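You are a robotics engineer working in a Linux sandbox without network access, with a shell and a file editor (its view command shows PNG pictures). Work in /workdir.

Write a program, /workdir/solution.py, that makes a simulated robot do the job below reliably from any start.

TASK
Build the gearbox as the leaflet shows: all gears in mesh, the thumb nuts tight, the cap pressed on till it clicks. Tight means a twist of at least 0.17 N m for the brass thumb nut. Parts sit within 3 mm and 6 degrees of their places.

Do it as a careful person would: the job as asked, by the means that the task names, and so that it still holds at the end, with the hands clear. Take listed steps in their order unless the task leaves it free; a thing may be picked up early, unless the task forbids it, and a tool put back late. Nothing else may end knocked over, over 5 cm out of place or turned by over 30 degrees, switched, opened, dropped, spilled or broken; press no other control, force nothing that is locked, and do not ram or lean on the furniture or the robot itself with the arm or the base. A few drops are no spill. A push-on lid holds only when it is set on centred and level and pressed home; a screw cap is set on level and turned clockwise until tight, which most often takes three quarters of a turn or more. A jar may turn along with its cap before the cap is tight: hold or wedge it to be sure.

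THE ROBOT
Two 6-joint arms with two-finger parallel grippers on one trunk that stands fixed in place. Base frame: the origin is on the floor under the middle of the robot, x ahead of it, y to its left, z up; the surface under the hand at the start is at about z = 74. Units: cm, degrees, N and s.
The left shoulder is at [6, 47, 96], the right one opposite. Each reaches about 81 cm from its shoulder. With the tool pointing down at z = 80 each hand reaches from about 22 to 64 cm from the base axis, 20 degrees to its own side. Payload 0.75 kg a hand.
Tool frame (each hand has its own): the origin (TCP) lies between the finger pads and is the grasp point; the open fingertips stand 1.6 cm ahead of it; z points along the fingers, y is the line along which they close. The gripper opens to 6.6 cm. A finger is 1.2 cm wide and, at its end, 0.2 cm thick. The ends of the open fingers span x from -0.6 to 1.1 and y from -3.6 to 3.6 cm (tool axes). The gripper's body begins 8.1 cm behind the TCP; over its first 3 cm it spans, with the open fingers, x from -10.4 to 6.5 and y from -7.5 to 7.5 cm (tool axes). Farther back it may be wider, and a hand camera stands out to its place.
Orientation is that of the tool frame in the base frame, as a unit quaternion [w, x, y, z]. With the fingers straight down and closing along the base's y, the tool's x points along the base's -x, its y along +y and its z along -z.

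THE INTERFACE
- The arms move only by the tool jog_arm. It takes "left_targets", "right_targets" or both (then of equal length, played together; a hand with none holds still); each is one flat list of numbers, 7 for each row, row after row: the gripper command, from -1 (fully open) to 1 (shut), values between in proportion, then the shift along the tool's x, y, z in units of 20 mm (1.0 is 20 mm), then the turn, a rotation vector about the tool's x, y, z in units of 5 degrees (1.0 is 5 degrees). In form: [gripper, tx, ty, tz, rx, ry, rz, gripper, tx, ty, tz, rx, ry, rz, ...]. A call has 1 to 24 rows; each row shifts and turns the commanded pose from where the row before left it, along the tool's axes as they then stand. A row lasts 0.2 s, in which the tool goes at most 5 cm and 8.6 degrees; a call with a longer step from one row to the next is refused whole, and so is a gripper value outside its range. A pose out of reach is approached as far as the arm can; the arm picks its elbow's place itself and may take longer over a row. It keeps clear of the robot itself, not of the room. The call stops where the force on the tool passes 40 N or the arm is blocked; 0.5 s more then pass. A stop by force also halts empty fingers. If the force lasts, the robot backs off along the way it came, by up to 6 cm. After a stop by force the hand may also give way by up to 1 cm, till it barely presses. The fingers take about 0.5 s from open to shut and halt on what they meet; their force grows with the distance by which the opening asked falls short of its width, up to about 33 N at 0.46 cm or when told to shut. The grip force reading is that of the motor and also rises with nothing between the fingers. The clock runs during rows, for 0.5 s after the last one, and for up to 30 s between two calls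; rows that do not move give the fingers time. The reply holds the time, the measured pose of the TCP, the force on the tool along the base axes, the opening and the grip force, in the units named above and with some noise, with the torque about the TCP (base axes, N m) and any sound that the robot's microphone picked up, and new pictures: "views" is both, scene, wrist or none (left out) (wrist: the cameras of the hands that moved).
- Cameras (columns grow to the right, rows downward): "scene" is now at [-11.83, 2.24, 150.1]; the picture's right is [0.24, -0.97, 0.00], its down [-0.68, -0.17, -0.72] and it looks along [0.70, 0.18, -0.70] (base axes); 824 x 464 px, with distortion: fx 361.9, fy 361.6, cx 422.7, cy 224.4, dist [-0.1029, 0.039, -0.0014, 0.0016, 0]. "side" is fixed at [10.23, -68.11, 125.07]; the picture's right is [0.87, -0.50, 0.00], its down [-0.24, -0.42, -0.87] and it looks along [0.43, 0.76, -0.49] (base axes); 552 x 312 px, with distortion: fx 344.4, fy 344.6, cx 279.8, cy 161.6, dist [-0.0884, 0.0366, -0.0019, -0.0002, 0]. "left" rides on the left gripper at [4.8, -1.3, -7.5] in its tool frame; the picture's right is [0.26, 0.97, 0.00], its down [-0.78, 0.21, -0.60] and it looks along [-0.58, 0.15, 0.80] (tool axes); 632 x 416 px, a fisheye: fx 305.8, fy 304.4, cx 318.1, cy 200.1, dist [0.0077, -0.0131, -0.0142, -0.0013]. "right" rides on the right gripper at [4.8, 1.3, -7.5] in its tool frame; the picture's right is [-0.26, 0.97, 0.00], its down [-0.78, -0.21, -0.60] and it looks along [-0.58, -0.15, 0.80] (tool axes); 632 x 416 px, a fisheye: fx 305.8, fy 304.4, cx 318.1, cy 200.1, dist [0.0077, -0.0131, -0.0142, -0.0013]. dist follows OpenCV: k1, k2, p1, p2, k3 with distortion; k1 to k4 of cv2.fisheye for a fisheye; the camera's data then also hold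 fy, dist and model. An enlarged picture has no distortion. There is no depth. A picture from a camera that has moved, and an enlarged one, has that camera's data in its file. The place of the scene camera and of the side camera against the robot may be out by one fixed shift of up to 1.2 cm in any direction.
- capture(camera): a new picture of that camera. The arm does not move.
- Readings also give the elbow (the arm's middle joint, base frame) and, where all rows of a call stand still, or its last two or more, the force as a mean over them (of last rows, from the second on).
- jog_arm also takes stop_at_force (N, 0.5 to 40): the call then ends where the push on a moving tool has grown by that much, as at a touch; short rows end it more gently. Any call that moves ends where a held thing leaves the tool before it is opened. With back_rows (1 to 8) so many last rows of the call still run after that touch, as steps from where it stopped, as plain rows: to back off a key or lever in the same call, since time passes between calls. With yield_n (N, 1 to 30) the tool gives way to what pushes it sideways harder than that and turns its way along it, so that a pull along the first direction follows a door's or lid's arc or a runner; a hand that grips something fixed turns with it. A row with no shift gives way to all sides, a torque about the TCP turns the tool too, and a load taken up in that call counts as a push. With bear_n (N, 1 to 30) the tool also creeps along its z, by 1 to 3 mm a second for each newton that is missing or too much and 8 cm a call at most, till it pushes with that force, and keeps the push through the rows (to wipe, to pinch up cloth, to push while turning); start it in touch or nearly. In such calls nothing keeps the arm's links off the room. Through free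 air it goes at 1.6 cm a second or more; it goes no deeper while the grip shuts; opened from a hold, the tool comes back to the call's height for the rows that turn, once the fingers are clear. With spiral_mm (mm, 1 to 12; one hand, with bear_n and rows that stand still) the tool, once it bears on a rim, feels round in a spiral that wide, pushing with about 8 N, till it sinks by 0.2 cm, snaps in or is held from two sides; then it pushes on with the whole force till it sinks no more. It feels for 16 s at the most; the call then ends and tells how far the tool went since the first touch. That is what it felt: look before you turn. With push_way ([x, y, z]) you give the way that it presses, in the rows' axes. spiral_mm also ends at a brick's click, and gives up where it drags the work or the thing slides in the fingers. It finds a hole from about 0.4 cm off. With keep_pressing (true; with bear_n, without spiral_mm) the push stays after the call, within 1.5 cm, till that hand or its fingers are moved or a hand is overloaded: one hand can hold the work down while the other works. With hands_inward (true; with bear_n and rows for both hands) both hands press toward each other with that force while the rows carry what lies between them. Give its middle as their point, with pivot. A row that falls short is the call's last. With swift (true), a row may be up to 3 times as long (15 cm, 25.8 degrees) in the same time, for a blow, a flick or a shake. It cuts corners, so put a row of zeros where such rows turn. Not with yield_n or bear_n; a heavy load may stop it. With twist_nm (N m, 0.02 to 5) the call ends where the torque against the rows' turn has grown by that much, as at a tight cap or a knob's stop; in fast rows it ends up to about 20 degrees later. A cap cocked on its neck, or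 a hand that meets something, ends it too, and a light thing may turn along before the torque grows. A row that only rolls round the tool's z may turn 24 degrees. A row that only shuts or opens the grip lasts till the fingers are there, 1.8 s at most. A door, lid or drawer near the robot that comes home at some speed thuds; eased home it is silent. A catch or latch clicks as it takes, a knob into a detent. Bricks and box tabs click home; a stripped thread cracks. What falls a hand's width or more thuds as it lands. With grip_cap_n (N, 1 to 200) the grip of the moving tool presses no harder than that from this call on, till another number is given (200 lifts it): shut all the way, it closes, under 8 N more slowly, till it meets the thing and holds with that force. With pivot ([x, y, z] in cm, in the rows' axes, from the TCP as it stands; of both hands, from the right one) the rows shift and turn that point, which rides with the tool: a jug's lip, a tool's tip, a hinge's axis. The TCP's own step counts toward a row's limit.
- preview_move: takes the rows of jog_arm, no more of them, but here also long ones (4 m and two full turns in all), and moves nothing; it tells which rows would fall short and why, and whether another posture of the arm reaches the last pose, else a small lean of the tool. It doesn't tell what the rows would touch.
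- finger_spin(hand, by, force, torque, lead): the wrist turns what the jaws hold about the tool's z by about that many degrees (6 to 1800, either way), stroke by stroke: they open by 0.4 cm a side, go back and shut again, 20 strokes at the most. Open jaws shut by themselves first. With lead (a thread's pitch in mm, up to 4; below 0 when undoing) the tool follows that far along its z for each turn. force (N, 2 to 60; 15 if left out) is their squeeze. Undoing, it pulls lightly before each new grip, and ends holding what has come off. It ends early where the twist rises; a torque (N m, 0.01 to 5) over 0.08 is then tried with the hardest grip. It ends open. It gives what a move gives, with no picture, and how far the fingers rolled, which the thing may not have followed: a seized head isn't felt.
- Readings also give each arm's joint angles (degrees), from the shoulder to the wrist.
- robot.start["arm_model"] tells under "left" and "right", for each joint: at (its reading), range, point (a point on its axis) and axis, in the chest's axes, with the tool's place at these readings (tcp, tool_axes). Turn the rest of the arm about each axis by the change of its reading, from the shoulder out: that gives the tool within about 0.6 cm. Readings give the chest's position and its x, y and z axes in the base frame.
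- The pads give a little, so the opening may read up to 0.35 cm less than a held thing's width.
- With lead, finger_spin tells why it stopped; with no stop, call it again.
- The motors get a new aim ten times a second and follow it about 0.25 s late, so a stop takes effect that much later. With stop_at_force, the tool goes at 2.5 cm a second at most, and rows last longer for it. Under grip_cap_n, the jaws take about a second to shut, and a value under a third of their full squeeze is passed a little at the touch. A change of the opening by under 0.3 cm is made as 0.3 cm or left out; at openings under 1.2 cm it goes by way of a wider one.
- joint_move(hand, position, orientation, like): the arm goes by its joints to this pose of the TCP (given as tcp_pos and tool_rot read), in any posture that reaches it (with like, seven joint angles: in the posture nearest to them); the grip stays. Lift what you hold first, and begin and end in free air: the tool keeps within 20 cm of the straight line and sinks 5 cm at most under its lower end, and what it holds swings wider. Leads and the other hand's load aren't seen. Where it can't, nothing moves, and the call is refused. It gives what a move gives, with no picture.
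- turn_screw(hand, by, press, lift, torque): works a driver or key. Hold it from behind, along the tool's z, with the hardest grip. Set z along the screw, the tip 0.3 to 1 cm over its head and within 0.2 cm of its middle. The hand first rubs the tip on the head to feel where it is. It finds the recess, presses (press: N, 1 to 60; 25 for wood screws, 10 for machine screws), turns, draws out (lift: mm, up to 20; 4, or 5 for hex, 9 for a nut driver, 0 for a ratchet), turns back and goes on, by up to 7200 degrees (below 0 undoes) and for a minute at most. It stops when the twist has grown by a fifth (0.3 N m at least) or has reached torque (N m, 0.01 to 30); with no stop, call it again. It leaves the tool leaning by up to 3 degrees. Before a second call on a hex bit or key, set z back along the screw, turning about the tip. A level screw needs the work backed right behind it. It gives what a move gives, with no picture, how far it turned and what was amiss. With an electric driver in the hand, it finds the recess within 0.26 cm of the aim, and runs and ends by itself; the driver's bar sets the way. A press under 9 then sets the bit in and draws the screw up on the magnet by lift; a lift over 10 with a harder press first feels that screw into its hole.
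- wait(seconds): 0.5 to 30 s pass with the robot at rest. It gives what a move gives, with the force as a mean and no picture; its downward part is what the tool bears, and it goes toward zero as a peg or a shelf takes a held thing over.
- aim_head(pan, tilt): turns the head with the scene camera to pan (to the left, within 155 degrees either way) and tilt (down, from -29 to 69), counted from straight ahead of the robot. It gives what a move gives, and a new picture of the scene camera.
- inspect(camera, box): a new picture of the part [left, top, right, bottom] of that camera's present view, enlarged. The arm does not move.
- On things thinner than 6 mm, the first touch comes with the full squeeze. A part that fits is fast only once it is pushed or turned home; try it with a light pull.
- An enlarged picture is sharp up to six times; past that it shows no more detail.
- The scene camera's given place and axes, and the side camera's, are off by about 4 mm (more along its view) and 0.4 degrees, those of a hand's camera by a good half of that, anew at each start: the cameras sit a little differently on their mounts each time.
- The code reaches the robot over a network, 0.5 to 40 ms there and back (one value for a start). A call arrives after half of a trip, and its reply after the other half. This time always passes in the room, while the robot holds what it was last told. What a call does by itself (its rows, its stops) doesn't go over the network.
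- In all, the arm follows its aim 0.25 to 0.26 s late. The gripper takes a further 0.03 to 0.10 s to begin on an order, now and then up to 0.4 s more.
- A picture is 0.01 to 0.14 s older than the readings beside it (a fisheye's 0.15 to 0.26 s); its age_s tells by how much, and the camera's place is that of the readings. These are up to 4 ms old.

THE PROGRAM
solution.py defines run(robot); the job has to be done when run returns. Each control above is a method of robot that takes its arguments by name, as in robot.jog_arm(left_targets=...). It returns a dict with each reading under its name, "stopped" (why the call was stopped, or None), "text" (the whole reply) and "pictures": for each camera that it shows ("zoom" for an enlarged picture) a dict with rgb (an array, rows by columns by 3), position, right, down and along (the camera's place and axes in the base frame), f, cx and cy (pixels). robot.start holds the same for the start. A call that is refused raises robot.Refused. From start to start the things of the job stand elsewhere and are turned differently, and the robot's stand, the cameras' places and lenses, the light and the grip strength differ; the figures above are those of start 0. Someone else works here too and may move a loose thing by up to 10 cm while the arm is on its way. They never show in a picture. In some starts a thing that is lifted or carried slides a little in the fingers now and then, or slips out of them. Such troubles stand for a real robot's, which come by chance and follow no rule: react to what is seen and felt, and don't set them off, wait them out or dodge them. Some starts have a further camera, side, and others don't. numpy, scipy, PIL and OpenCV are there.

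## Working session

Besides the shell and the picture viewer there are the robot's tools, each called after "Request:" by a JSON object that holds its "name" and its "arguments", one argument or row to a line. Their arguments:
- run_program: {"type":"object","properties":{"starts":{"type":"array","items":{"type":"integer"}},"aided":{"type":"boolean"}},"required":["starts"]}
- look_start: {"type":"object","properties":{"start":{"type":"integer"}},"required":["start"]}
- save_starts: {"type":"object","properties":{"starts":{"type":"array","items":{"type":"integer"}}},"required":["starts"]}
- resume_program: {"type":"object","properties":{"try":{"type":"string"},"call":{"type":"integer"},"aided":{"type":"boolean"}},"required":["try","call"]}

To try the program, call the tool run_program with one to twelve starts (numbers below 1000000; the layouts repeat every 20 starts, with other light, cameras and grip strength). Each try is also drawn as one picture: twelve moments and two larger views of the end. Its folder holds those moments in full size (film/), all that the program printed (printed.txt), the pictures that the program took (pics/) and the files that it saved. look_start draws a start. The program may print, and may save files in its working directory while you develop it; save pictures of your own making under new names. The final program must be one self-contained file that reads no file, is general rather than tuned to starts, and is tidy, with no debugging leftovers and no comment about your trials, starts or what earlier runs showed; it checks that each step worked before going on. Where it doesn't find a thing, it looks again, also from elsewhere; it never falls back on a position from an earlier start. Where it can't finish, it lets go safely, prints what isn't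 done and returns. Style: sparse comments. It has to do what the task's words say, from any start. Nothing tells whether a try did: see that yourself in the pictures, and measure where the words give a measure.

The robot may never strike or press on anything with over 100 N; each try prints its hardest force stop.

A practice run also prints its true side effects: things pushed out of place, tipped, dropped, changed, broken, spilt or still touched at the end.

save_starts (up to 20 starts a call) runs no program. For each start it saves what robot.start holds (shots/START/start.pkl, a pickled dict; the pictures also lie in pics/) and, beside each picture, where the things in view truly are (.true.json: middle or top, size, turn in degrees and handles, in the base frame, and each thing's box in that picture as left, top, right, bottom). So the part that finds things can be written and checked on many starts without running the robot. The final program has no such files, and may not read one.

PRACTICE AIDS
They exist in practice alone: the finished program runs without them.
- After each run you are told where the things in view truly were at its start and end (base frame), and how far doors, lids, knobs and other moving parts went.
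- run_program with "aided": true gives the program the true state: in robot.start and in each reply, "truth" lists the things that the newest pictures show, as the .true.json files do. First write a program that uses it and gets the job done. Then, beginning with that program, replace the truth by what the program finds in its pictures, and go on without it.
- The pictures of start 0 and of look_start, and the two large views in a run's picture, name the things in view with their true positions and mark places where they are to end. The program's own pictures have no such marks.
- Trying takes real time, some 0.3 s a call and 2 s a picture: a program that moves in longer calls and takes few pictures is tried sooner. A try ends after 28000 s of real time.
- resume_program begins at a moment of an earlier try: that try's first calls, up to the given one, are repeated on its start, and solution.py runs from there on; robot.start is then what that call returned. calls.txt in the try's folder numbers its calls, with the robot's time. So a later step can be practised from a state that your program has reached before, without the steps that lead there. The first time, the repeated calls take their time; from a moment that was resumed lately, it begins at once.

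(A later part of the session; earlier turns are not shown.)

```bash
cd /workdir; cat src/a_geom.py src/b_parts.py
```

```text
"""Builds the planetary gearbox: bearings, ring, planets, sun, cover, thumb nuts, crank, cap.

Units are cm, degrees and N. A pose is a 4 x 4 matrix; a part's origin is the middle of its foot.
"""
import cv2
import numpy as np
from scipy.spatial import ConvexHull
from scipy.spatial.transform import Rotation

X, Y, Z = np.eye(3)
TIP = 1.6


def rot(v):
    return cv2.Rodrigues(np.radians(np.asarray(v, float)))[0]


def rotvec(R):
    return np.degrees(Rotation.from_matrix(R[:3, :3]).as_rotvec())


def pose(p=(0, 0, 0), R=None, yaw=0.0):
    T = np.eye(4)
    T[:3, :3] = rot(Z * yaw) if R is None else R
    T[:3, 3] = p
    return T


def inv(T):
    return pose(-T[:3, :3].T @ T[:3, 3], T[:3, :3].T)


def apply(T, P):
    return np.asarray(P, float) @ T[:3, :3].T + T[:3, 3]


def nudge(d):
    return pose(d[:3], rot(d[3:]))


def offset(T):
    return np.r_[T[:3, 3], rotvec(T)]


def difference(A, B):
    """The shift and turn from B to A, along the base's axes."""
    return np.r_[A[:3, 3] - B[:3, 3], rotvec(A[:3, :3] @ B[:3, :3].T)]


def yaw_of(T):
    return np.degrees(np.arctan2(T[1, 0] - T[0, 1], T[0, 0] + T[1, 1]))


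def tilt_of(T):
    return np.degrees(np.arccos(np.clip(T[2, 2], -1, 1)))


def wrap(a, period=360.0):
    return (a + period / 2) % period - period / 2


def heading(a):
    return np.array([np.cos(np.radians(a)), np.sin(np.radians(a)), 0.0])


def bearing_of(v):
    return np.degrees(np.arctan2(v[1], v[0]))


def norm(v):
    return float(np.linalg.norm(v))


def polar(r, a):
    a = np.radians(a)
    return np.stack([r * np.cos(a), r * np.sin(a)], -1)


def circle(r, centre=(0, 0), n=36):
    return polar(r, np.arange(n) * 360 / n) + centre[:2]


def box(x0, x1, y0, y1):
    return np.array([[x0, y0], [x1, y0], [x1, y1], [x0, y1]], float)


def repeated(points, n):
    return np.vstack([np.asarray(points, float) @ rot(Z * 360 * k / n)[:2, :2].T for k in range(n)])


def mirrored(half):
    """An outline's half at y <= 0, followed by its mirror image."""
    half = np.asarray(half, float)
    return np.vstack([half, half[::-1] * [1, -1]])


class Layer:
    """Outlines (the first is the outer one) drawn out from z0 to z1.

    `edges` names those that show in pictures: top, bottom, sides."""
    CELL = 0.025

    def __init__(self, z0, z1, edges, *outlines):
        self.z0, self.z1, self.edges, self.outlines = z0, z1, edges, outlines
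        self.corner = outlines[0].min(0) - 4 * self.CELL
        w, h = ((outlines[0].max(0) - self.corner) / self.CELL + 5).astype(int)
        grid = np.zeros((h, w), np.uint8)
        cv2.fillPoly(grid, [np.int32((o - self.corner) / self.CELL * 16) for o in outlines], 1, shift=4)
        self.grid = cv2.erode(grid, np.ones((3, 3), np.uint8)) > 0

    def hides(self, P, eye):
        d = eye - P
        dz = np.where(np.abs(d[:, 2]) < 1e-6, 1e-6, d[:, 2])
        a, b = (self.z0 + 0.015 - P[:, 2]) / dz, (self.z1 - 0.015 - P[:, 2]) / dz
        lo, hi = np.maximum(np.minimum(a, b), 0), np.minimum(np.maximum(a, b), 1)
        hidden = np.zeros(len(P), bool)
        k = np.nonzero(hi > lo)[0]
        t = lo[k, None] + (hi - lo)[k, None] * np.linspace(0, 1, 14)
        cell = np.rint((P[k, None, :2] + t[..., None] * d[k, None, :2] - self.corner) / self.CELL).astype(int)
        h, w = self.grid.shape
        hidden[k] = self.grid[cell[..., 1].clip(0, h - 1), cell[..., 0].clip(0, w - 1)].any(1)
        return hidden


class Shape:
    """A rigid thing made of layers, with points and tangents along its edges."""

    def __init__(self, step, *layers):
        self.step, self.layers = step, layers
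        self.height = max(layer.z1 for layer in layers)
        self.radius = max(np.hypot(*layer.outlines[0].T).max() for layer in layers)
        points, tangents = [np.zeros((0, 3))], [np.zeros((0, 3))]
        for layer in layers:
            for outline in layer.outlines:
                d = np.roll(outline, -1, 0) - outline
                length = np.hypot(*d.T)
                n = np.maximum(1, np.rint(length / step)).astype(int)
                i = np.repeat(np.arange(len(outline)), n)
                share = (np.arange(len(i)) - np.repeat(np.cumsum(n) - n, n) + 0.5) / n[i]
                for letter, z in (('t', layer.z1), ('b', layer.z0)):
                    if letter in layer.edges:
                        points.append(np.c_[outline[i] + share[:, None] * d[i], np.full(len(i), z)])
                        tangents.append(np.c_[d[i] / length[i, None], np.zeros(len(i))])
        self.points, self.tangents = np.vstack(points), np.vstack(tangents)

    def edges(self, eye):
        points, tangents = [self.points], [self.tangents]
        for layer in self.layers:
            if 's' in layer.edges:
                outline = layer.outlines[0]
                d, e = np.roll(outline, -1, 0) - outline, eye[:2] - outline
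                facing = d[:, 0] * e[:, 1] - d[:, 1] * e[:, 0] < 0
                n = max(2, int((layer.z1 - layer.z0) / self.step))
                z = layer.z0 + (layer.z1 - layer.z0) * (np.arange(n) + 0.5) / n
                for corner in outline[facing != np.roll(facing, 1)]:
                    points.append(np.c_[np.tile(corner, (n, 1)), z])
                    tangents.append(np.tile(Z, (n, 1)))
        return np.vstack(points), np.vstack(tangents)

    def hides(self, P, eye):
        hidden = np.zeros(len(P), bool)
        for layer in self.layers:
            hidden |= layer.hides(P, eye)
        return hidden



class Solid:
    """The convex hull of some corners."""

    def __init__(self, corners):
        self.corners, self.hull = np.asarray(corners, float), ConvexHull(corners)
        self.planes = self.hull.equations

    def distance(self, P):
        return (P @ self.planes[:, :3].T + self.planes[:, 3]).max(1)

    def edges(self, eye):
        facing = self.planes[:, :3] @ eye + self.planes[:, 3] > 0
        ends = np.array([self.corners[np.delete(self.hull.simplices[i], k)] for i in np.nonzero(facing)[0]
                         for k in range(3) if not facing[self.hull.neighbors[i, k]]])
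        d = ends[:, 1] - ends[:, 0]
        share = np.linspace(0.04, 0.96, 24)[:, None, None]
        return (ends[:, 0] + share * d).reshape(-1, 3), np.tile(d / np.linalg.norm(d, axis=1)[:, None], (24, 1))

    def hides(self, P, eye):
        return P[:, 2] < TIP - 3.5


def gear_layers():
    full = repeated(mirrored([(1.41, -0.24), (1.8, -0.235), (2.07, -0.065)]), 12)
    roof = repeated(mirrored([(1.41, -0.147), (1.8, -0.1), (2.07, -0.038)]), 12)
    return Layer(0.1, 1.0, 't', full), Layer(1.0, 1.2, 't', roof)


def base_shape():
    plate = repeated(polar(1.18, np.linspace(0, 90, 6)) + 6.105, 4)
    layers = [Layer(0.2, 1.2, 't', plate), Layer(1.2, 1.4, 'b', circle(7.155, n=120), circle(6.65, n=120)),
              Layer(1.4, 1.61, 't', circle(7.155, n=120), circle(6.78, n=120)),
              Layer(0, 3.41, 'ts', box(-10.03, -9.18, -1.96, 1.96)), Layer(0, 1.2, '', box(-9.18, -7, -1.96, 1.96))]
    for p in PINS:
        layers += [Layer(1.2, 1.33, 't', circle(0.535, p, 14)), Layer(1.33, 2.5, 's', circle(0.38, p, 24)),
                   Layer(2.5, 2.75, 't', circle(0.265, p, 12))]
    for p in STUDS:
        layers += [Layer(1.2, 3.68, 'tbs', circle(0.645, p, 20)), Layer(3.68, 5.72, 's', circle(0.3, p, 24)),
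                   Layer(5.72, 5.82, 't', circle(0.2, p, 12))]
    return Shape(0.25, *layers)


def bearing_shape():
    return Shape(0.12, Layer(0, 0.7, 'ts', circle(1.08), circle(0.445, n=18)),
                 Layer(0.69, 0.7, 't', circle(0.935), circle(0.62, n=24)))


def ring_shape():
    def teeth(root, tip):
        return repeated([(5.745, -root), (5.167, -tip), (5.167, tip), (5.745, root)], 36)
    return Shape(0.3, Layer(0, 0.95, '', circle(6.6, n=120), teeth(0.34, 0.1)),
                 Layer(0.95, 1.19, 't', circle(6.528, n=120), teeth(0.196, 0.063)))


def planet_shape():
    return Shape(0.16, *gear_layers(), Layer(1.2, 2.2, 'tbs', circle(1.104)),
                 Layer(2.2, 2.3, 't', circle(1.005), circle(0.448, n=18)))


def sun_shape():
    return Shape(0.16, *gear_layers(), Layer(1.2, 5.4, 'tbs', circle(0.95)), Layer(5.4, 6.25, 'tbs', circle(0.75, n=6)),
                 Layer(6.25, 6.4, 't', circle(0.618, n=6)), Layer(6.4, 7.1, 'ts', circle(0.403, n=16)),
                 Layer(7.1, 7.2, 't', circle(0.302, n=16)))


def cover_shape():
    arm = np.vstack([polar(1.81, np.linspace(-55, -25.9, 4)), polar(1.112, np.linspace(-134.7, -45.3, 7)) + (4.2, 0),
                     [(6.6, -0.79)]])
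    outline = repeated(mirrored(arm), 3)
    holes = [circle(0.341, p, 12) for p in polar(4.2, np.array([0, 120, 240]))]
    legs = [Layer(0, 1.31, 'bs', leg) for leg in repeated(box(5.82, 6.6, -0.79, 0.79), 3).reshape(3, 4, 2)]
    return Shape(0.25, Layer(1.31, 1.5, 'b', outline), Layer(1.5, 2.2, 't', outline, circle(1.03, n=24), *holes), *legs)


def nut_shape():
    return Shape(0.12, Layer(0.35, 1.45, 'bs', circle(1.15)), Layer(1.45, 1.6, 't', circle(1.045), circle(0.341, n=14)))


def crank_shape():
    arm = mirrored([(1.07, -0.74), (5.45, -0.74), (5.8, -0.364)])
    return Shape(0.2, Layer(0, 0.2, 'b', circle(1.303)), Layer(0.2, 0.95, 'ts', circle(1.303), circle(0.768, n=6)),
                 Layer(0, 0.89, 't', arm), Layer(1.6, 2.9, 's', circle(0.74, (5, 0), 24)),
                 Layer(2.9, 3.29, 't', circle(0.507, (5, 0), 18)))


def cap_shape():
    return Shape(0.12, Layer(0, 1.21, 'tbs', circle(1.003)), Layer(1.21, 1.4, '', circle(0.3, n=8)))


def fingers(gap, length=4.5):
    """The two tapering fingers, from their tips back, in the tool's axes."""
    return [Solid([(x, side * (gap / 2 + y), TIP - h) for h in (0, length) for x in (-0.18 - 0.365 * h, 0.83 + 0.183 * h)
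                   for y in (0.1 * h, 0.14 + 0.48 * h)]) for side in (1, -1)]


def block(xs, ys, zs):
    return Solid([(x, y, z) for x in xs for y in ys for z in zs])


def knuckles(gap):
    """The fingers' thick roots."""
    return [Solid([(x, side * (gap / 2 + y), TIP - h) for h, xs, ys in (
        (4.5, (-1.85, 1.7), (0.45, 2.3)), (5.6, (-2.3, 2.0), (0.55, 2.6)), (6.6, (-2.7, 3.0), (0.65, 2.6)),
        (9.2, (-2.9, 3.0), (0.7, 2.6))) for x in xs for y in ys]) for side in (1, -1)]


PINS = np.vstack([(0, 0), polar(3.6, np.array([90, 210, 330]))])
STUDS = polar(4.2, np.array([30, 150, 270]))
SHAPES = dict(base=base_shape(), bearing=bearing_shape(), ring=ring_shape(), planet=planet_shape(), sun=sun_shape(),
              cover=cover_shape(), nut=nut_shape(), crank=crank_shape(), cap=cap_shape())
PALM = [block((-2.8, 3.3), (-7.5, 7.5), (-7.6, -11)), block((3.3, 6.5), (-2.3, 2.3), (-7.2, -10)),
        block((-11.5, 0), (-3, 3), (-9.8, -16))]
```

```bash
cd /workdir; cat src/c_view.py src/d_arm.py body.py dev.py mk0.sh
```

```text
def camera_pose(picture):
    axes = np.column_stack([picture['right'], picture['down'], picture['along']])
    return pose(picture['position'], Rotation.from_matrix(axes).as_matrix())


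def enlarge(robot, camera, lens, middle, half):
    """An enlarged picture `half` to either side of `middle`, both given in the plane 1 cm before the camera."""
    size = np.array(lens['rgb'].shape[1::-1])
    ends = np.array([[middle[0] + k * half, middle[1], 1] for k in (-1, 1)])
    K = np.array([[lens['f'], 0, lens['cx']], [0, lens.get('fy', lens['f']), lens['cy']], [0, 0, 1.0]])
    if lens.get('model') == 'fisheye':
        uv = cv2.fisheye.distortPoints(ends[None, :, :2].copy(), K, np.array(lens['dist'], float))[0]
    else:
        uv = cv2.projectPoints(ends, np.zeros(3), np.zeros(3), K, np.array(lens.get('dist', np.zeros(5)), float))[0][:, 0]
    extent = np.array([np.clip(abs(uv[1, 0] - uv[0, 0]) / 2, 25, size[0] / 2), 6])
    centre = np.clip(uv.mean(0), extent, size - extent)
    return robot.inspect(camera=camera, box=np.r_[centre - extent, centre + extent].astype(int).tolist())['pictures']['zoom']


def panorama(robot, tilt=55):
    """The whole work area in one large picture, pieced together from enlargements of the head camera."""
    lens = robot.aim_head(pan=0, tilt=tilt)['pictures']['scene']
    f, size = 1700.0, np.array([2100, 800])
    total, weight = np.zeros((*size[::-1], 3), np.float32), np.zeros((*size[::-1], 1), np.float32)
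    for middle in [(x, y) for x in (0, -0.4, 0.4) for y in (-0.113, 0.113)]:
        tile = enlarge(robot, 'scene', lens, middle, 0.225)
        k = f / tile['f']
        M = np.array([[k, 0, size[0] / 2 - k * tile['cx']], [0, k, size[1] / 2 - k * tile['cy']]])
        share = np.minimum.outer(*[np.minimum(np.arange(n), np.arange(n)[::-1]) for n in tile['rgb'].shape[:2]])
        image = cv2.warpAffine(np.float32(tile['rgb']), M, size, flags=cv2.INTER_CUBIC, borderMode=cv2.BORDER_REPLICATE)
        share = cv2.warpAffine(np.float32(share), M, size)[..., None]
        total, weight = total + image * share, weight + share
    rgb = np.uint8((total / np.maximum(weight, 1e-3)).clip(0, 255))
    return View(rgb, f, size / 2, camera_pose(tile))


class View:
    """An enlarged (pinhole) picture and the pose of its camera."""

    def __init__(self, rgb, f, centre, T):
        self.rgb, self.f, self.centre, self.T = rgb, f, np.array(centre, float), T
        self.size = np.array(self.rgb.shape[1::-1])
        self.image = cv2.GaussianBlur(np.float32(self.rgb / 255.0) ** 0.75 * 255, (0, 0), 0.8)
        self.masked = np.zeros(self.rgb.shape[:2], np.uint8)

    def project(self, P):
        Q = apply(inv(self.T), P)
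        return self.centre + self.f * Q[..., :2] / np.maximum(Q[..., 2:], 0.5)

    def on_level(self, uv, z):
        ray = self.T[:3, :3] @ np.r_[(np.asarray(uv) - self.centre) / self.f, 1]
        return self.T[:3, 3] + ray * (z - self.T[2, 3]) / ray[2]

    def shows(self, uv, margin=4):
        ok = ((uv > margin) & (uv < self.size - 1 - margin)).all(1)
        cell = np.rint(uv[ok]).astype(int)
        ok[ok] = self.masked[cell[:, 1], cell[:, 0]] == 0
        return ok

    def visible(self, parts, T, others=()):
        """Edge points and tangents, in the frame T, of `parts` (shape, pose in T) that the camera sees."""
        eye = apply(inv(T), self.T[:3, 3])
        found = []
        for shape, S in parts:
            P, D = shape.edges(apply(inv(S), eye))
            found.append(np.c_[apply(S, P), D @ S[:3, :3].T])
        found = np.vstack(found)
        found = found[self.shows(self.project(apply(T, found[:, :3])))]
        for shape, S in list(parts) + [(shape, inv(T) @ W) for shape, W in others]:
            found = found[~shape.hides(apply(inv(S), found[:, :3]), apply(inv(S), eye))]
        return found[:, :3], found[:, 3:]

    def normals(self, P, D, T):
        uv = self.project(apply(T, P))
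        d = self.project(apply(T, P + 0.01 * D)) - uv
        return uv, d[:, ::-1] * [1, -1] / (np.hypot(*d.T)[:, None] + 1e-9)

    def profiles(self, uv, normal, reach):
        """Colour contrast across each edge point, from -reach to reach pixels."""
        line = uv[:, None] + np.arange(-reach - 1, reach + 2)[None, :, None] * normal[:, None]
        along = (normal[:, ::-1] * [1, -1])[:, None]
        colour = sum(cv2.remap(self.image, np.float32(line + k * along), None, cv2.INTER_LINEAR,
                               borderMode=cv2.BORDER_REPLICATE) for k in (-1.5, 0, 1.5)) / 3
        return np.linalg.norm(colour[:, 2:] - colour[:, :-2], axis=2) / 2

    def nearest_edges(self, uv, normal, reach):
        g = self.profiles(uv, normal, reach + 1)
        left, mid, right = g[:, :-2], g[:, 1:-1], g[:, 2:]
        place = np.arange(-reach, reach + 1) + ((left - right) / np.minimum(2 * (left - 2 * mid + right), -1e-6)).clip(-1, 1)
        strength = (mid >= left) * (mid > right) * mid ** 2 / (mid ** 2 + 6 ** 2)
        best = np.argmax(strength * np.exp(-(place / reach) ** 2 * 1.5), 1)
        rows = np.arange(len(uv))
        return place[rows, best], strength[rows, best]

    def edge_maps(self, blur):
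        """For eight directions, how near each pixel is to a sharp edge facing that way."""
        gx, gy = cv2.Sobel(self.image, -1, 1, 0) / 8, cv2.Sobel(self.image, -1, 0, 1) / 8
        xx, xy, yy = (gx * gx).sum(2), (gx * gy).sum(2), (gy * gy).sum(2)
        power, angle = xx + yy, np.arctan2(2 * xy, xx - yy)
        strength = power / (power + 7 ** 2) * (self.masked == 0)
        maps = []
        for k in range(8):
            m = np.float32(strength * np.maximum(np.cos(angle - k * np.pi / 4), 0) ** 2)
            m = cv2.dilate(m, np.ones((blur, blur), np.uint8))
            maps.append(cv2.GaussianBlur(m, (0, 0), blur / 2) - 0.5 * cv2.blur(m, (6 * blur + 1, 6 * blur + 1)))
        return np.array(maps)

    def search(self, parts, guesses, reach, others=(), level=False, keep=3):
        """The best poses found by sliding each guess up to `reach` cm across the picture."""
        scale = self.f / norm(guesses[0][:3, 3] - self.T[:3, 3])
        stride = int(np.clip(round(reach * scale / 18), 2, 4))
        maps = self.edge_maps(stride + 1 | 1)
        span = int(reach * scale / stride + 1)
        pad = span * stride + 2
        maps = np.pad(maps, ((0, 0), (pad, pad), (pad, pad)))
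        ranked = []
        for T in guesses:
            P, D = self.visible(parts, T, others)
            if len(P) < 12:
                continue
            uv, normal = self.normals(P, D, T)
            facing = np.rint(np.arctan2(normal[:, 1], normal[:, 0]) / np.pi * 8).astype(int) % 8
            score = np.zeros((2 * span + 1, 2 * span + 1), np.float32)
            for k, (u, v) in zip(facing, np.rint(uv).astype(int) + 2):
                score += maps[k, v:v + 2 * span * stride + 1:stride, u:u + 2 * span * stride + 1:stride]
            score /= len(P) + 10
            middle = apply(T, P.mean(0))
            for _ in range(2):
                v, u = np.unravel_index(score.argmax(), score.shape)
                shift = (np.array([u, v]) - span) * stride
                if level:
                    move = self.on_level(self.project(middle) + shift, middle[2]) - middle
                else:
                    move = self.T[:3, :2] @ shift * apply(inv(self.T), middle)[2] / self.f
                ranked.append((score[v, u], pose(move) @ T))
                score[max(v - 2, 0):v + 3, max(u - 2, 0):u + 3] = -1
        return [T for _, T in sorted(ranked, key=lambda item: -item[0])[:keep]]

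    def refine(self, parts, T, sigma, others=(), prior=None, reaches=(9, 6, 4, 3, 2)):
        """Fits the edges to the picture, held to `prior` by `sigma`. Gives the pose and the share of edges found."""
        prior = T if prior is None else prior
        stiffness = np.diag(1 / np.asarray(sigma, float) ** 2)
        for i, reach in enumerate(reaches):
            if i % 2 == 0:
                P, D = self.visible(parts, T, others)
            if len(P) < 12:
                return T, 0.0
            uv, normal = self.normals(P, D, T)
            miss, strength = self.nearest_edges(uv, normal, reach)
            J = np.column_stack([((self.project(apply(T @ nudge(e), P)) - uv) * normal).sum(1) * 1e3
                                 for e in np.eye(6) * 1e-3])
            away, step = offset(inv(prior) @ T), np.zeros(6)
            for _ in range(4):
                w = strength / (1 + ((miss - J @ step) / (0.25 * reach)) ** 2) ** 2 * 40 / max(len(P), 120)
                step = np.linalg.solve(J.T @ (J * w[:, None]) + stiffness, J.T @ (w * miss) - stiffness @ away)
            T = T @ nudge(step)
        return T, float(np.sum(strength * np.exp(-(miss - J @ step) ** 2 / 1.5)) / (len(P) + 5))

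    def locate(self, parts, guesses, reach, sigma, others=(), level=False, keep=3):
        fits = [self.refine(parts, T, sigma, others) for T in self.search(parts, guesses, reach, others, level, keep)]
        return max(fits, key=lambda fit: fit[1], default=(guesses[0], 0.0))



class Setback(Exception):
    """A step went wrong and has to be tried afresh."""


def tool_down(yaw, lean=0.0):
    """The tool's axes with the camera looking along `yaw` and the fingers leaning that way."""
    return rot(Z * yaw) @ rot(-Y * lean) @ np.diag([-1.0, 1, -1])


def between(A, B, share):
    return pose(A[:3, 3] + share * (B[:3, 3] - A[:3, 3]), A[:3, :3] @ rot(share * rotvec(inv(A) @ B)))


class Chain:
    """The kinematics of one arm's six moving joints."""
    JOINTS = [0, 1, 3, 4, 5, 6]

    def __init__(self, model, chest):
        self.zero = np.array(model['at'])[self.JOINTS]
        self.range = np.array(model['range'])[self.JOINTS]
        self.points = np.array(model['point'])[self.JOINTS] + chest
        self.axes = np.array([a / np.linalg.norm(a) for a in np.array(model['axis'])[self.JOINTS]])
        self.tool = pose(np.array(model['tcp']) + chest, Rotation.from_matrix(np.array(model['tool_axes']).T).as_matrix())
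        self.shoulder = self.points[1]
        self.length = norm(self.points[2] - self.points[1]) + norm(self.points[4] - self.points[2])
        self.hand = norm(self.tool[:3, 3] - self.points[4])

    def forward(self, q):
        """The tool's pose, its Jacobian and the places of the joints."""
        R, t, axes, points = np.eye(3), np.zeros(3), [], []
        for axis, point, angle in zip(self.axes, self.points, q - self.zero):
            axes.append(R @ axis)
            points.append(R @ point + t)
            R = R @ rot(axis * angle)
            t = points[-1] - R @ point
        T, axes, points = pose(t, R) @ self.tool, np.array(axes), np.array(points)
        return T, np.vstack([np.radians(np.cross(axes, T[:3, 3] - points)).T, axes.T]), points

    def inverse(self, goal, q):
        for _ in range(40):
            T, J, _ = self.forward(q)
            step = np.linalg.solve(J.T @ J + 1e-5 * np.eye(6), J.T @ difference(goal, T))
            q = q + step * min(1, 15 / (np.abs(step).max() + 1e-9))
            if np.abs(step).max() < 1e-3:
                break
        return q

    def stretch(self, T):
        """How far the wrist is from the shoulder with the tool at T."""
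        return norm(T[:3, 3] - self.hand * T[:3, 2] - self.shoulder)


class Arm:
    """One arm, steered in joint space against the slack that friction gives each joint."""

    def __init__(self, robot, side):
        self.robot, self.side = robot, side
        self.chain = Chain(robot.start['arm_model'][side], np.array(robot.start['chest position']))
        self.error = np.zeros(12)
        self.slack = np.array([[-0.15, -1.5, -0.3, -0.25, -0.35, -0.25], [0.15, 0.4, 0.45, 0.25, 0.15, 0.25]])
        self.grip = -1.0
        self.read(robot.start)
        self.lens = robot.start['pictures'][side]
        self.mount = inv(self.told) @ camera_pose(self.lens)
        self.command = self.q.copy()
        self.sent = self.chain.forward(self.q)[0]

    def read(self, reply):
        self.reply = reply
        self.gap = reply[self.side + '_finger_gap']
        w, x, y, z = reply[self.side + '_tool_rot']
        self.told = pose(reply[self.side + '_tcp_pos'], Rotation.from_quat([x, y, z, w]).as_matrix())
        q = np.array(reply[self.side + '_joint angles'])[Chain.JOINTS]
        T, J, _ = self.chain.forward(q)
        weight = np.repeat([100, 20], 3)
        self.q = q + np.linalg.lstsq(np.vstack([J * weight[:, None], 25 * np.eye(6)]),
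                                     np.r_[difference(self.told, T) * weight, np.zeros(6)], rcond=None)[0]

    @property
    def tool(self):
        return self.chain.forward(self.q + self.error[:6])[0]

    def camera(self, q, error):
        return self.chain.forward(q + error[:6])[0] @ nudge(error[6:]) @ self.mount

    def look(self, point, radius):
        """An enlarged picture of everything within `radius` of `point`."""
        self.send([self.command])
        T = self.camera(self.q, self.error)
        p = apply(inv(T), point)
        picture = enlarge(self.robot, self.side, self.lens, p / p[2], radius * norm(p) / p[2] ** 2)
        return View(picture['rgb'], picture['f'], (picture['cx'], picture['cy']), T)

    def joints_for(self, T, near):
        return self.chain.inverse(T, near + self.error[:6]) - self.error[:6]

    def send(self, commands, **options):
        rows = []
        for q in commands:
            goal, start = self.chain.forward(q)[0], self.sent
            d = offset(inv(start) @ goal)
            count = int(max(norm(d[:3]) / 4.9, norm(d[3:]) / 8.5)) + 1
            for k in range(count):
                T = between(start, goal, (k + 1) / count)
                rows.append(np.r_[self.grip, offset(inv(self.sent) @ T) / np.repeat([2, 5], 3)])
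                self.sent = T
        self.command = np.array(commands[-1])
        for k in range(0, len(rows), 24):
            targets = {self.side + '_targets': np.ravel(rows[k:k + 24]).tolist()}
            self.read(self.robot.jog_arm(views='none', **targets, **options))
            if self.reply['stopped']:
                self.command, self.sent = self.q.copy(), self.told
                raise Setback(self.reply['stopped'])

    def follow(self, path, gain=0.4):
        """Runs through joint targets, leading each joint by its slack, and learns that slack."""
        command, last, run, commands = self.command, self.q, np.zeros(6), []
        for q in path:
            step = np.where(np.abs(q - last) > 0.08, q - last, 0)
            run = np.where(step * run < 0, 0, run) + step
            command = np.where(step != 0, q + np.where(step > 0, self.slack[1], self.slack[0]), command)
            last = last + step
            commands.append(command)
        self.send(commands)
        for side, sign in enumerate((-1, 1)):
            self.slack[side] += (run * sign > 0.2) * gain * (command - self.q - self.slack[side])

    def move(self, *goals, pace=3.5):
        path, q, start = [], self.q, self.tool
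        for goal in goals:
            d = offset(inv(start) @ goal)
            count = int(max(norm(d[:3]) / pace, norm(d[3:]) / 7.5)) + 1
            for k in range(count):
                q = self.joints_for(between(start, goal, (k + 1) / count), q)
                path.append(q)
            start = goal
        self.follow(path)

    def shift(self, d, rows=1):
        goal = pose(d) @ self.sent
        self.send([self.chain.inverse(between(self.sent, goal, (k + 1) / rows), self.command) for k in range(rows)])

    def jump(self, T):
        q = self.joints_for(T, self.q)
        T = self.chain.forward(q)[0]
        x, y, z, w = Rotation.from_matrix(T[:3, :3]).as_quat()
        self.read(self.robot.joint_move(hand=self.side, position=T[:3, 3].tolist(), orientation=[w, x, y, z],
                                        like=np.insert(q, 2, 0).tolist()))
        self.command, self.sent = q, T
import pickle
def save(v,name,**kw):
    pickle.dump((dict(rgb=v.rgb,f=v.f,cx=v.centre[0],cy=v.centre[1],position=v.T[:3,3],right=v.T[:3,0],down=v.T[:3,1],along=v.T[:3,2]),kw),open(name+'.pkl','wb'))
def run(robot):
    L,R=Arm(robot,'left'),Arm(robot,'right')
    L.jump(pose([20,40,105],tool_down(0))); R.jump(pose([20,-40,105],tool_down(0)))
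    v=panorama(robot); truth=robot.capture(camera='scene')['truth']
    save(v,'scene',truth=truth,start={k:v for k,v in robot.start.items()})
    b=truth[0]; c=np.r_[b['centre'][:2],75]+1.4*heading(b['yaw'])
    for A in (L,R):
        az=bearing_of(c-A.chain.shoulder); A.grip=-.6
        for k,(dy,lean) in enumerate(((0,25),(35,24),(-35,24),(0,6))):
            for back in range(7,25):
                T=pose(c*[1,1,0]-back*heading(az+dy*.6)+Z*88,tool_down(az+dy,lean))
                if A.chain.stretch(T)<56: break
            A.move(T); save(A.look(c,11),f'{A.side}{k}',q=A.q,gap=A.gap)
        A.move(pose([20,40 if A is L else -40,105],tool_down(0)))
import pickle, json, glob, sys, os, time
for f in ['src/a_geom.py','src/b_parts.py','src/c_view.py','src/d_arm.py']: exec(open('/workdir/'+f).read())
np.set_printoptions(suppress=True,linewidth=200,precision=2)
def loadpic(f):
    if f.endswith('.pkl'): p=pickle.load(open(f,'rb'))[0]
    else:
        p=json.load(open(f[:-4]+'.json')); p['rgb']=cv2.imread(f)[:,:,::-1].copy()
    return View(p['rgb'],p['f'],(p['cx'],p['cy']),camera_pose(p))
def darkmask(v):
    m=np.uint8(cv2.GaussianBlur(v.rgb,(0,0),2).max(2)<48)
    m=cv2.morphologyEx(m,cv2.MORPH_OPEN,np.ones((9,9),np.uint8))
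    n,l,st,_=cv2.connectedComponentsWithStats(m)
    for i in range(1,n):
        if st[i,4]>8000: v.masked|=np.uint8(l==i)
    v.masked=cv2.dilate(v.masked,np.ones((15,15),np.uint8))
def draw(v,parts,T,others=(),im=None,s=1,col=None):
    if im is None: im=cv2.resize(v.rgb[:,:,::-1],None,fx=s,fy=s,interpolation=cv2.INTER_CUBIC).copy()
    P,D=v.visible(parts,T,others)
    if len(P)==0: return im
    uv,n=v.normals(P,D,T); m,st=v.nearest_edges(uv,n,2)
    for (u,w),a,b in zip(uv,m,st):
        cv2.circle(im,(int(((u+.5)*s-.5)*16),int(((w+.5)*s-.5)*16)),16,col or ((0,255,0) if abs(a)<1 and b>.4 else (255,0,255)),-1,cv2.LINE_AA,4)
    return im
def tile(ims,cols,out,maxw=1900):
    h=max(i.shape[0] for i in ims); w=max(i.shape[1] for i in ims); rows=(len(ims)+cols-1)//cols
    M=np.zeros((rows*h,cols*w,3),np.uint8)
    for k,i in enumerate(ims):
        r,c=divmod(k,cols); M[r*h:r*h+i.shape[0],c*w:c*w+i.shape[1]]=i
    if M.shape[1]>maxw: M=cv2.resize(M,None,fx=maxw/M.shape[1],fy=maxw/M.shape[1],interpolation=cv2.INTER_AREA)
    cv2.imwrite(out,M)
cat src/a_geom.py src/b_parts.py src/c_view.py src/d_arm.py body.py > solution.py
```

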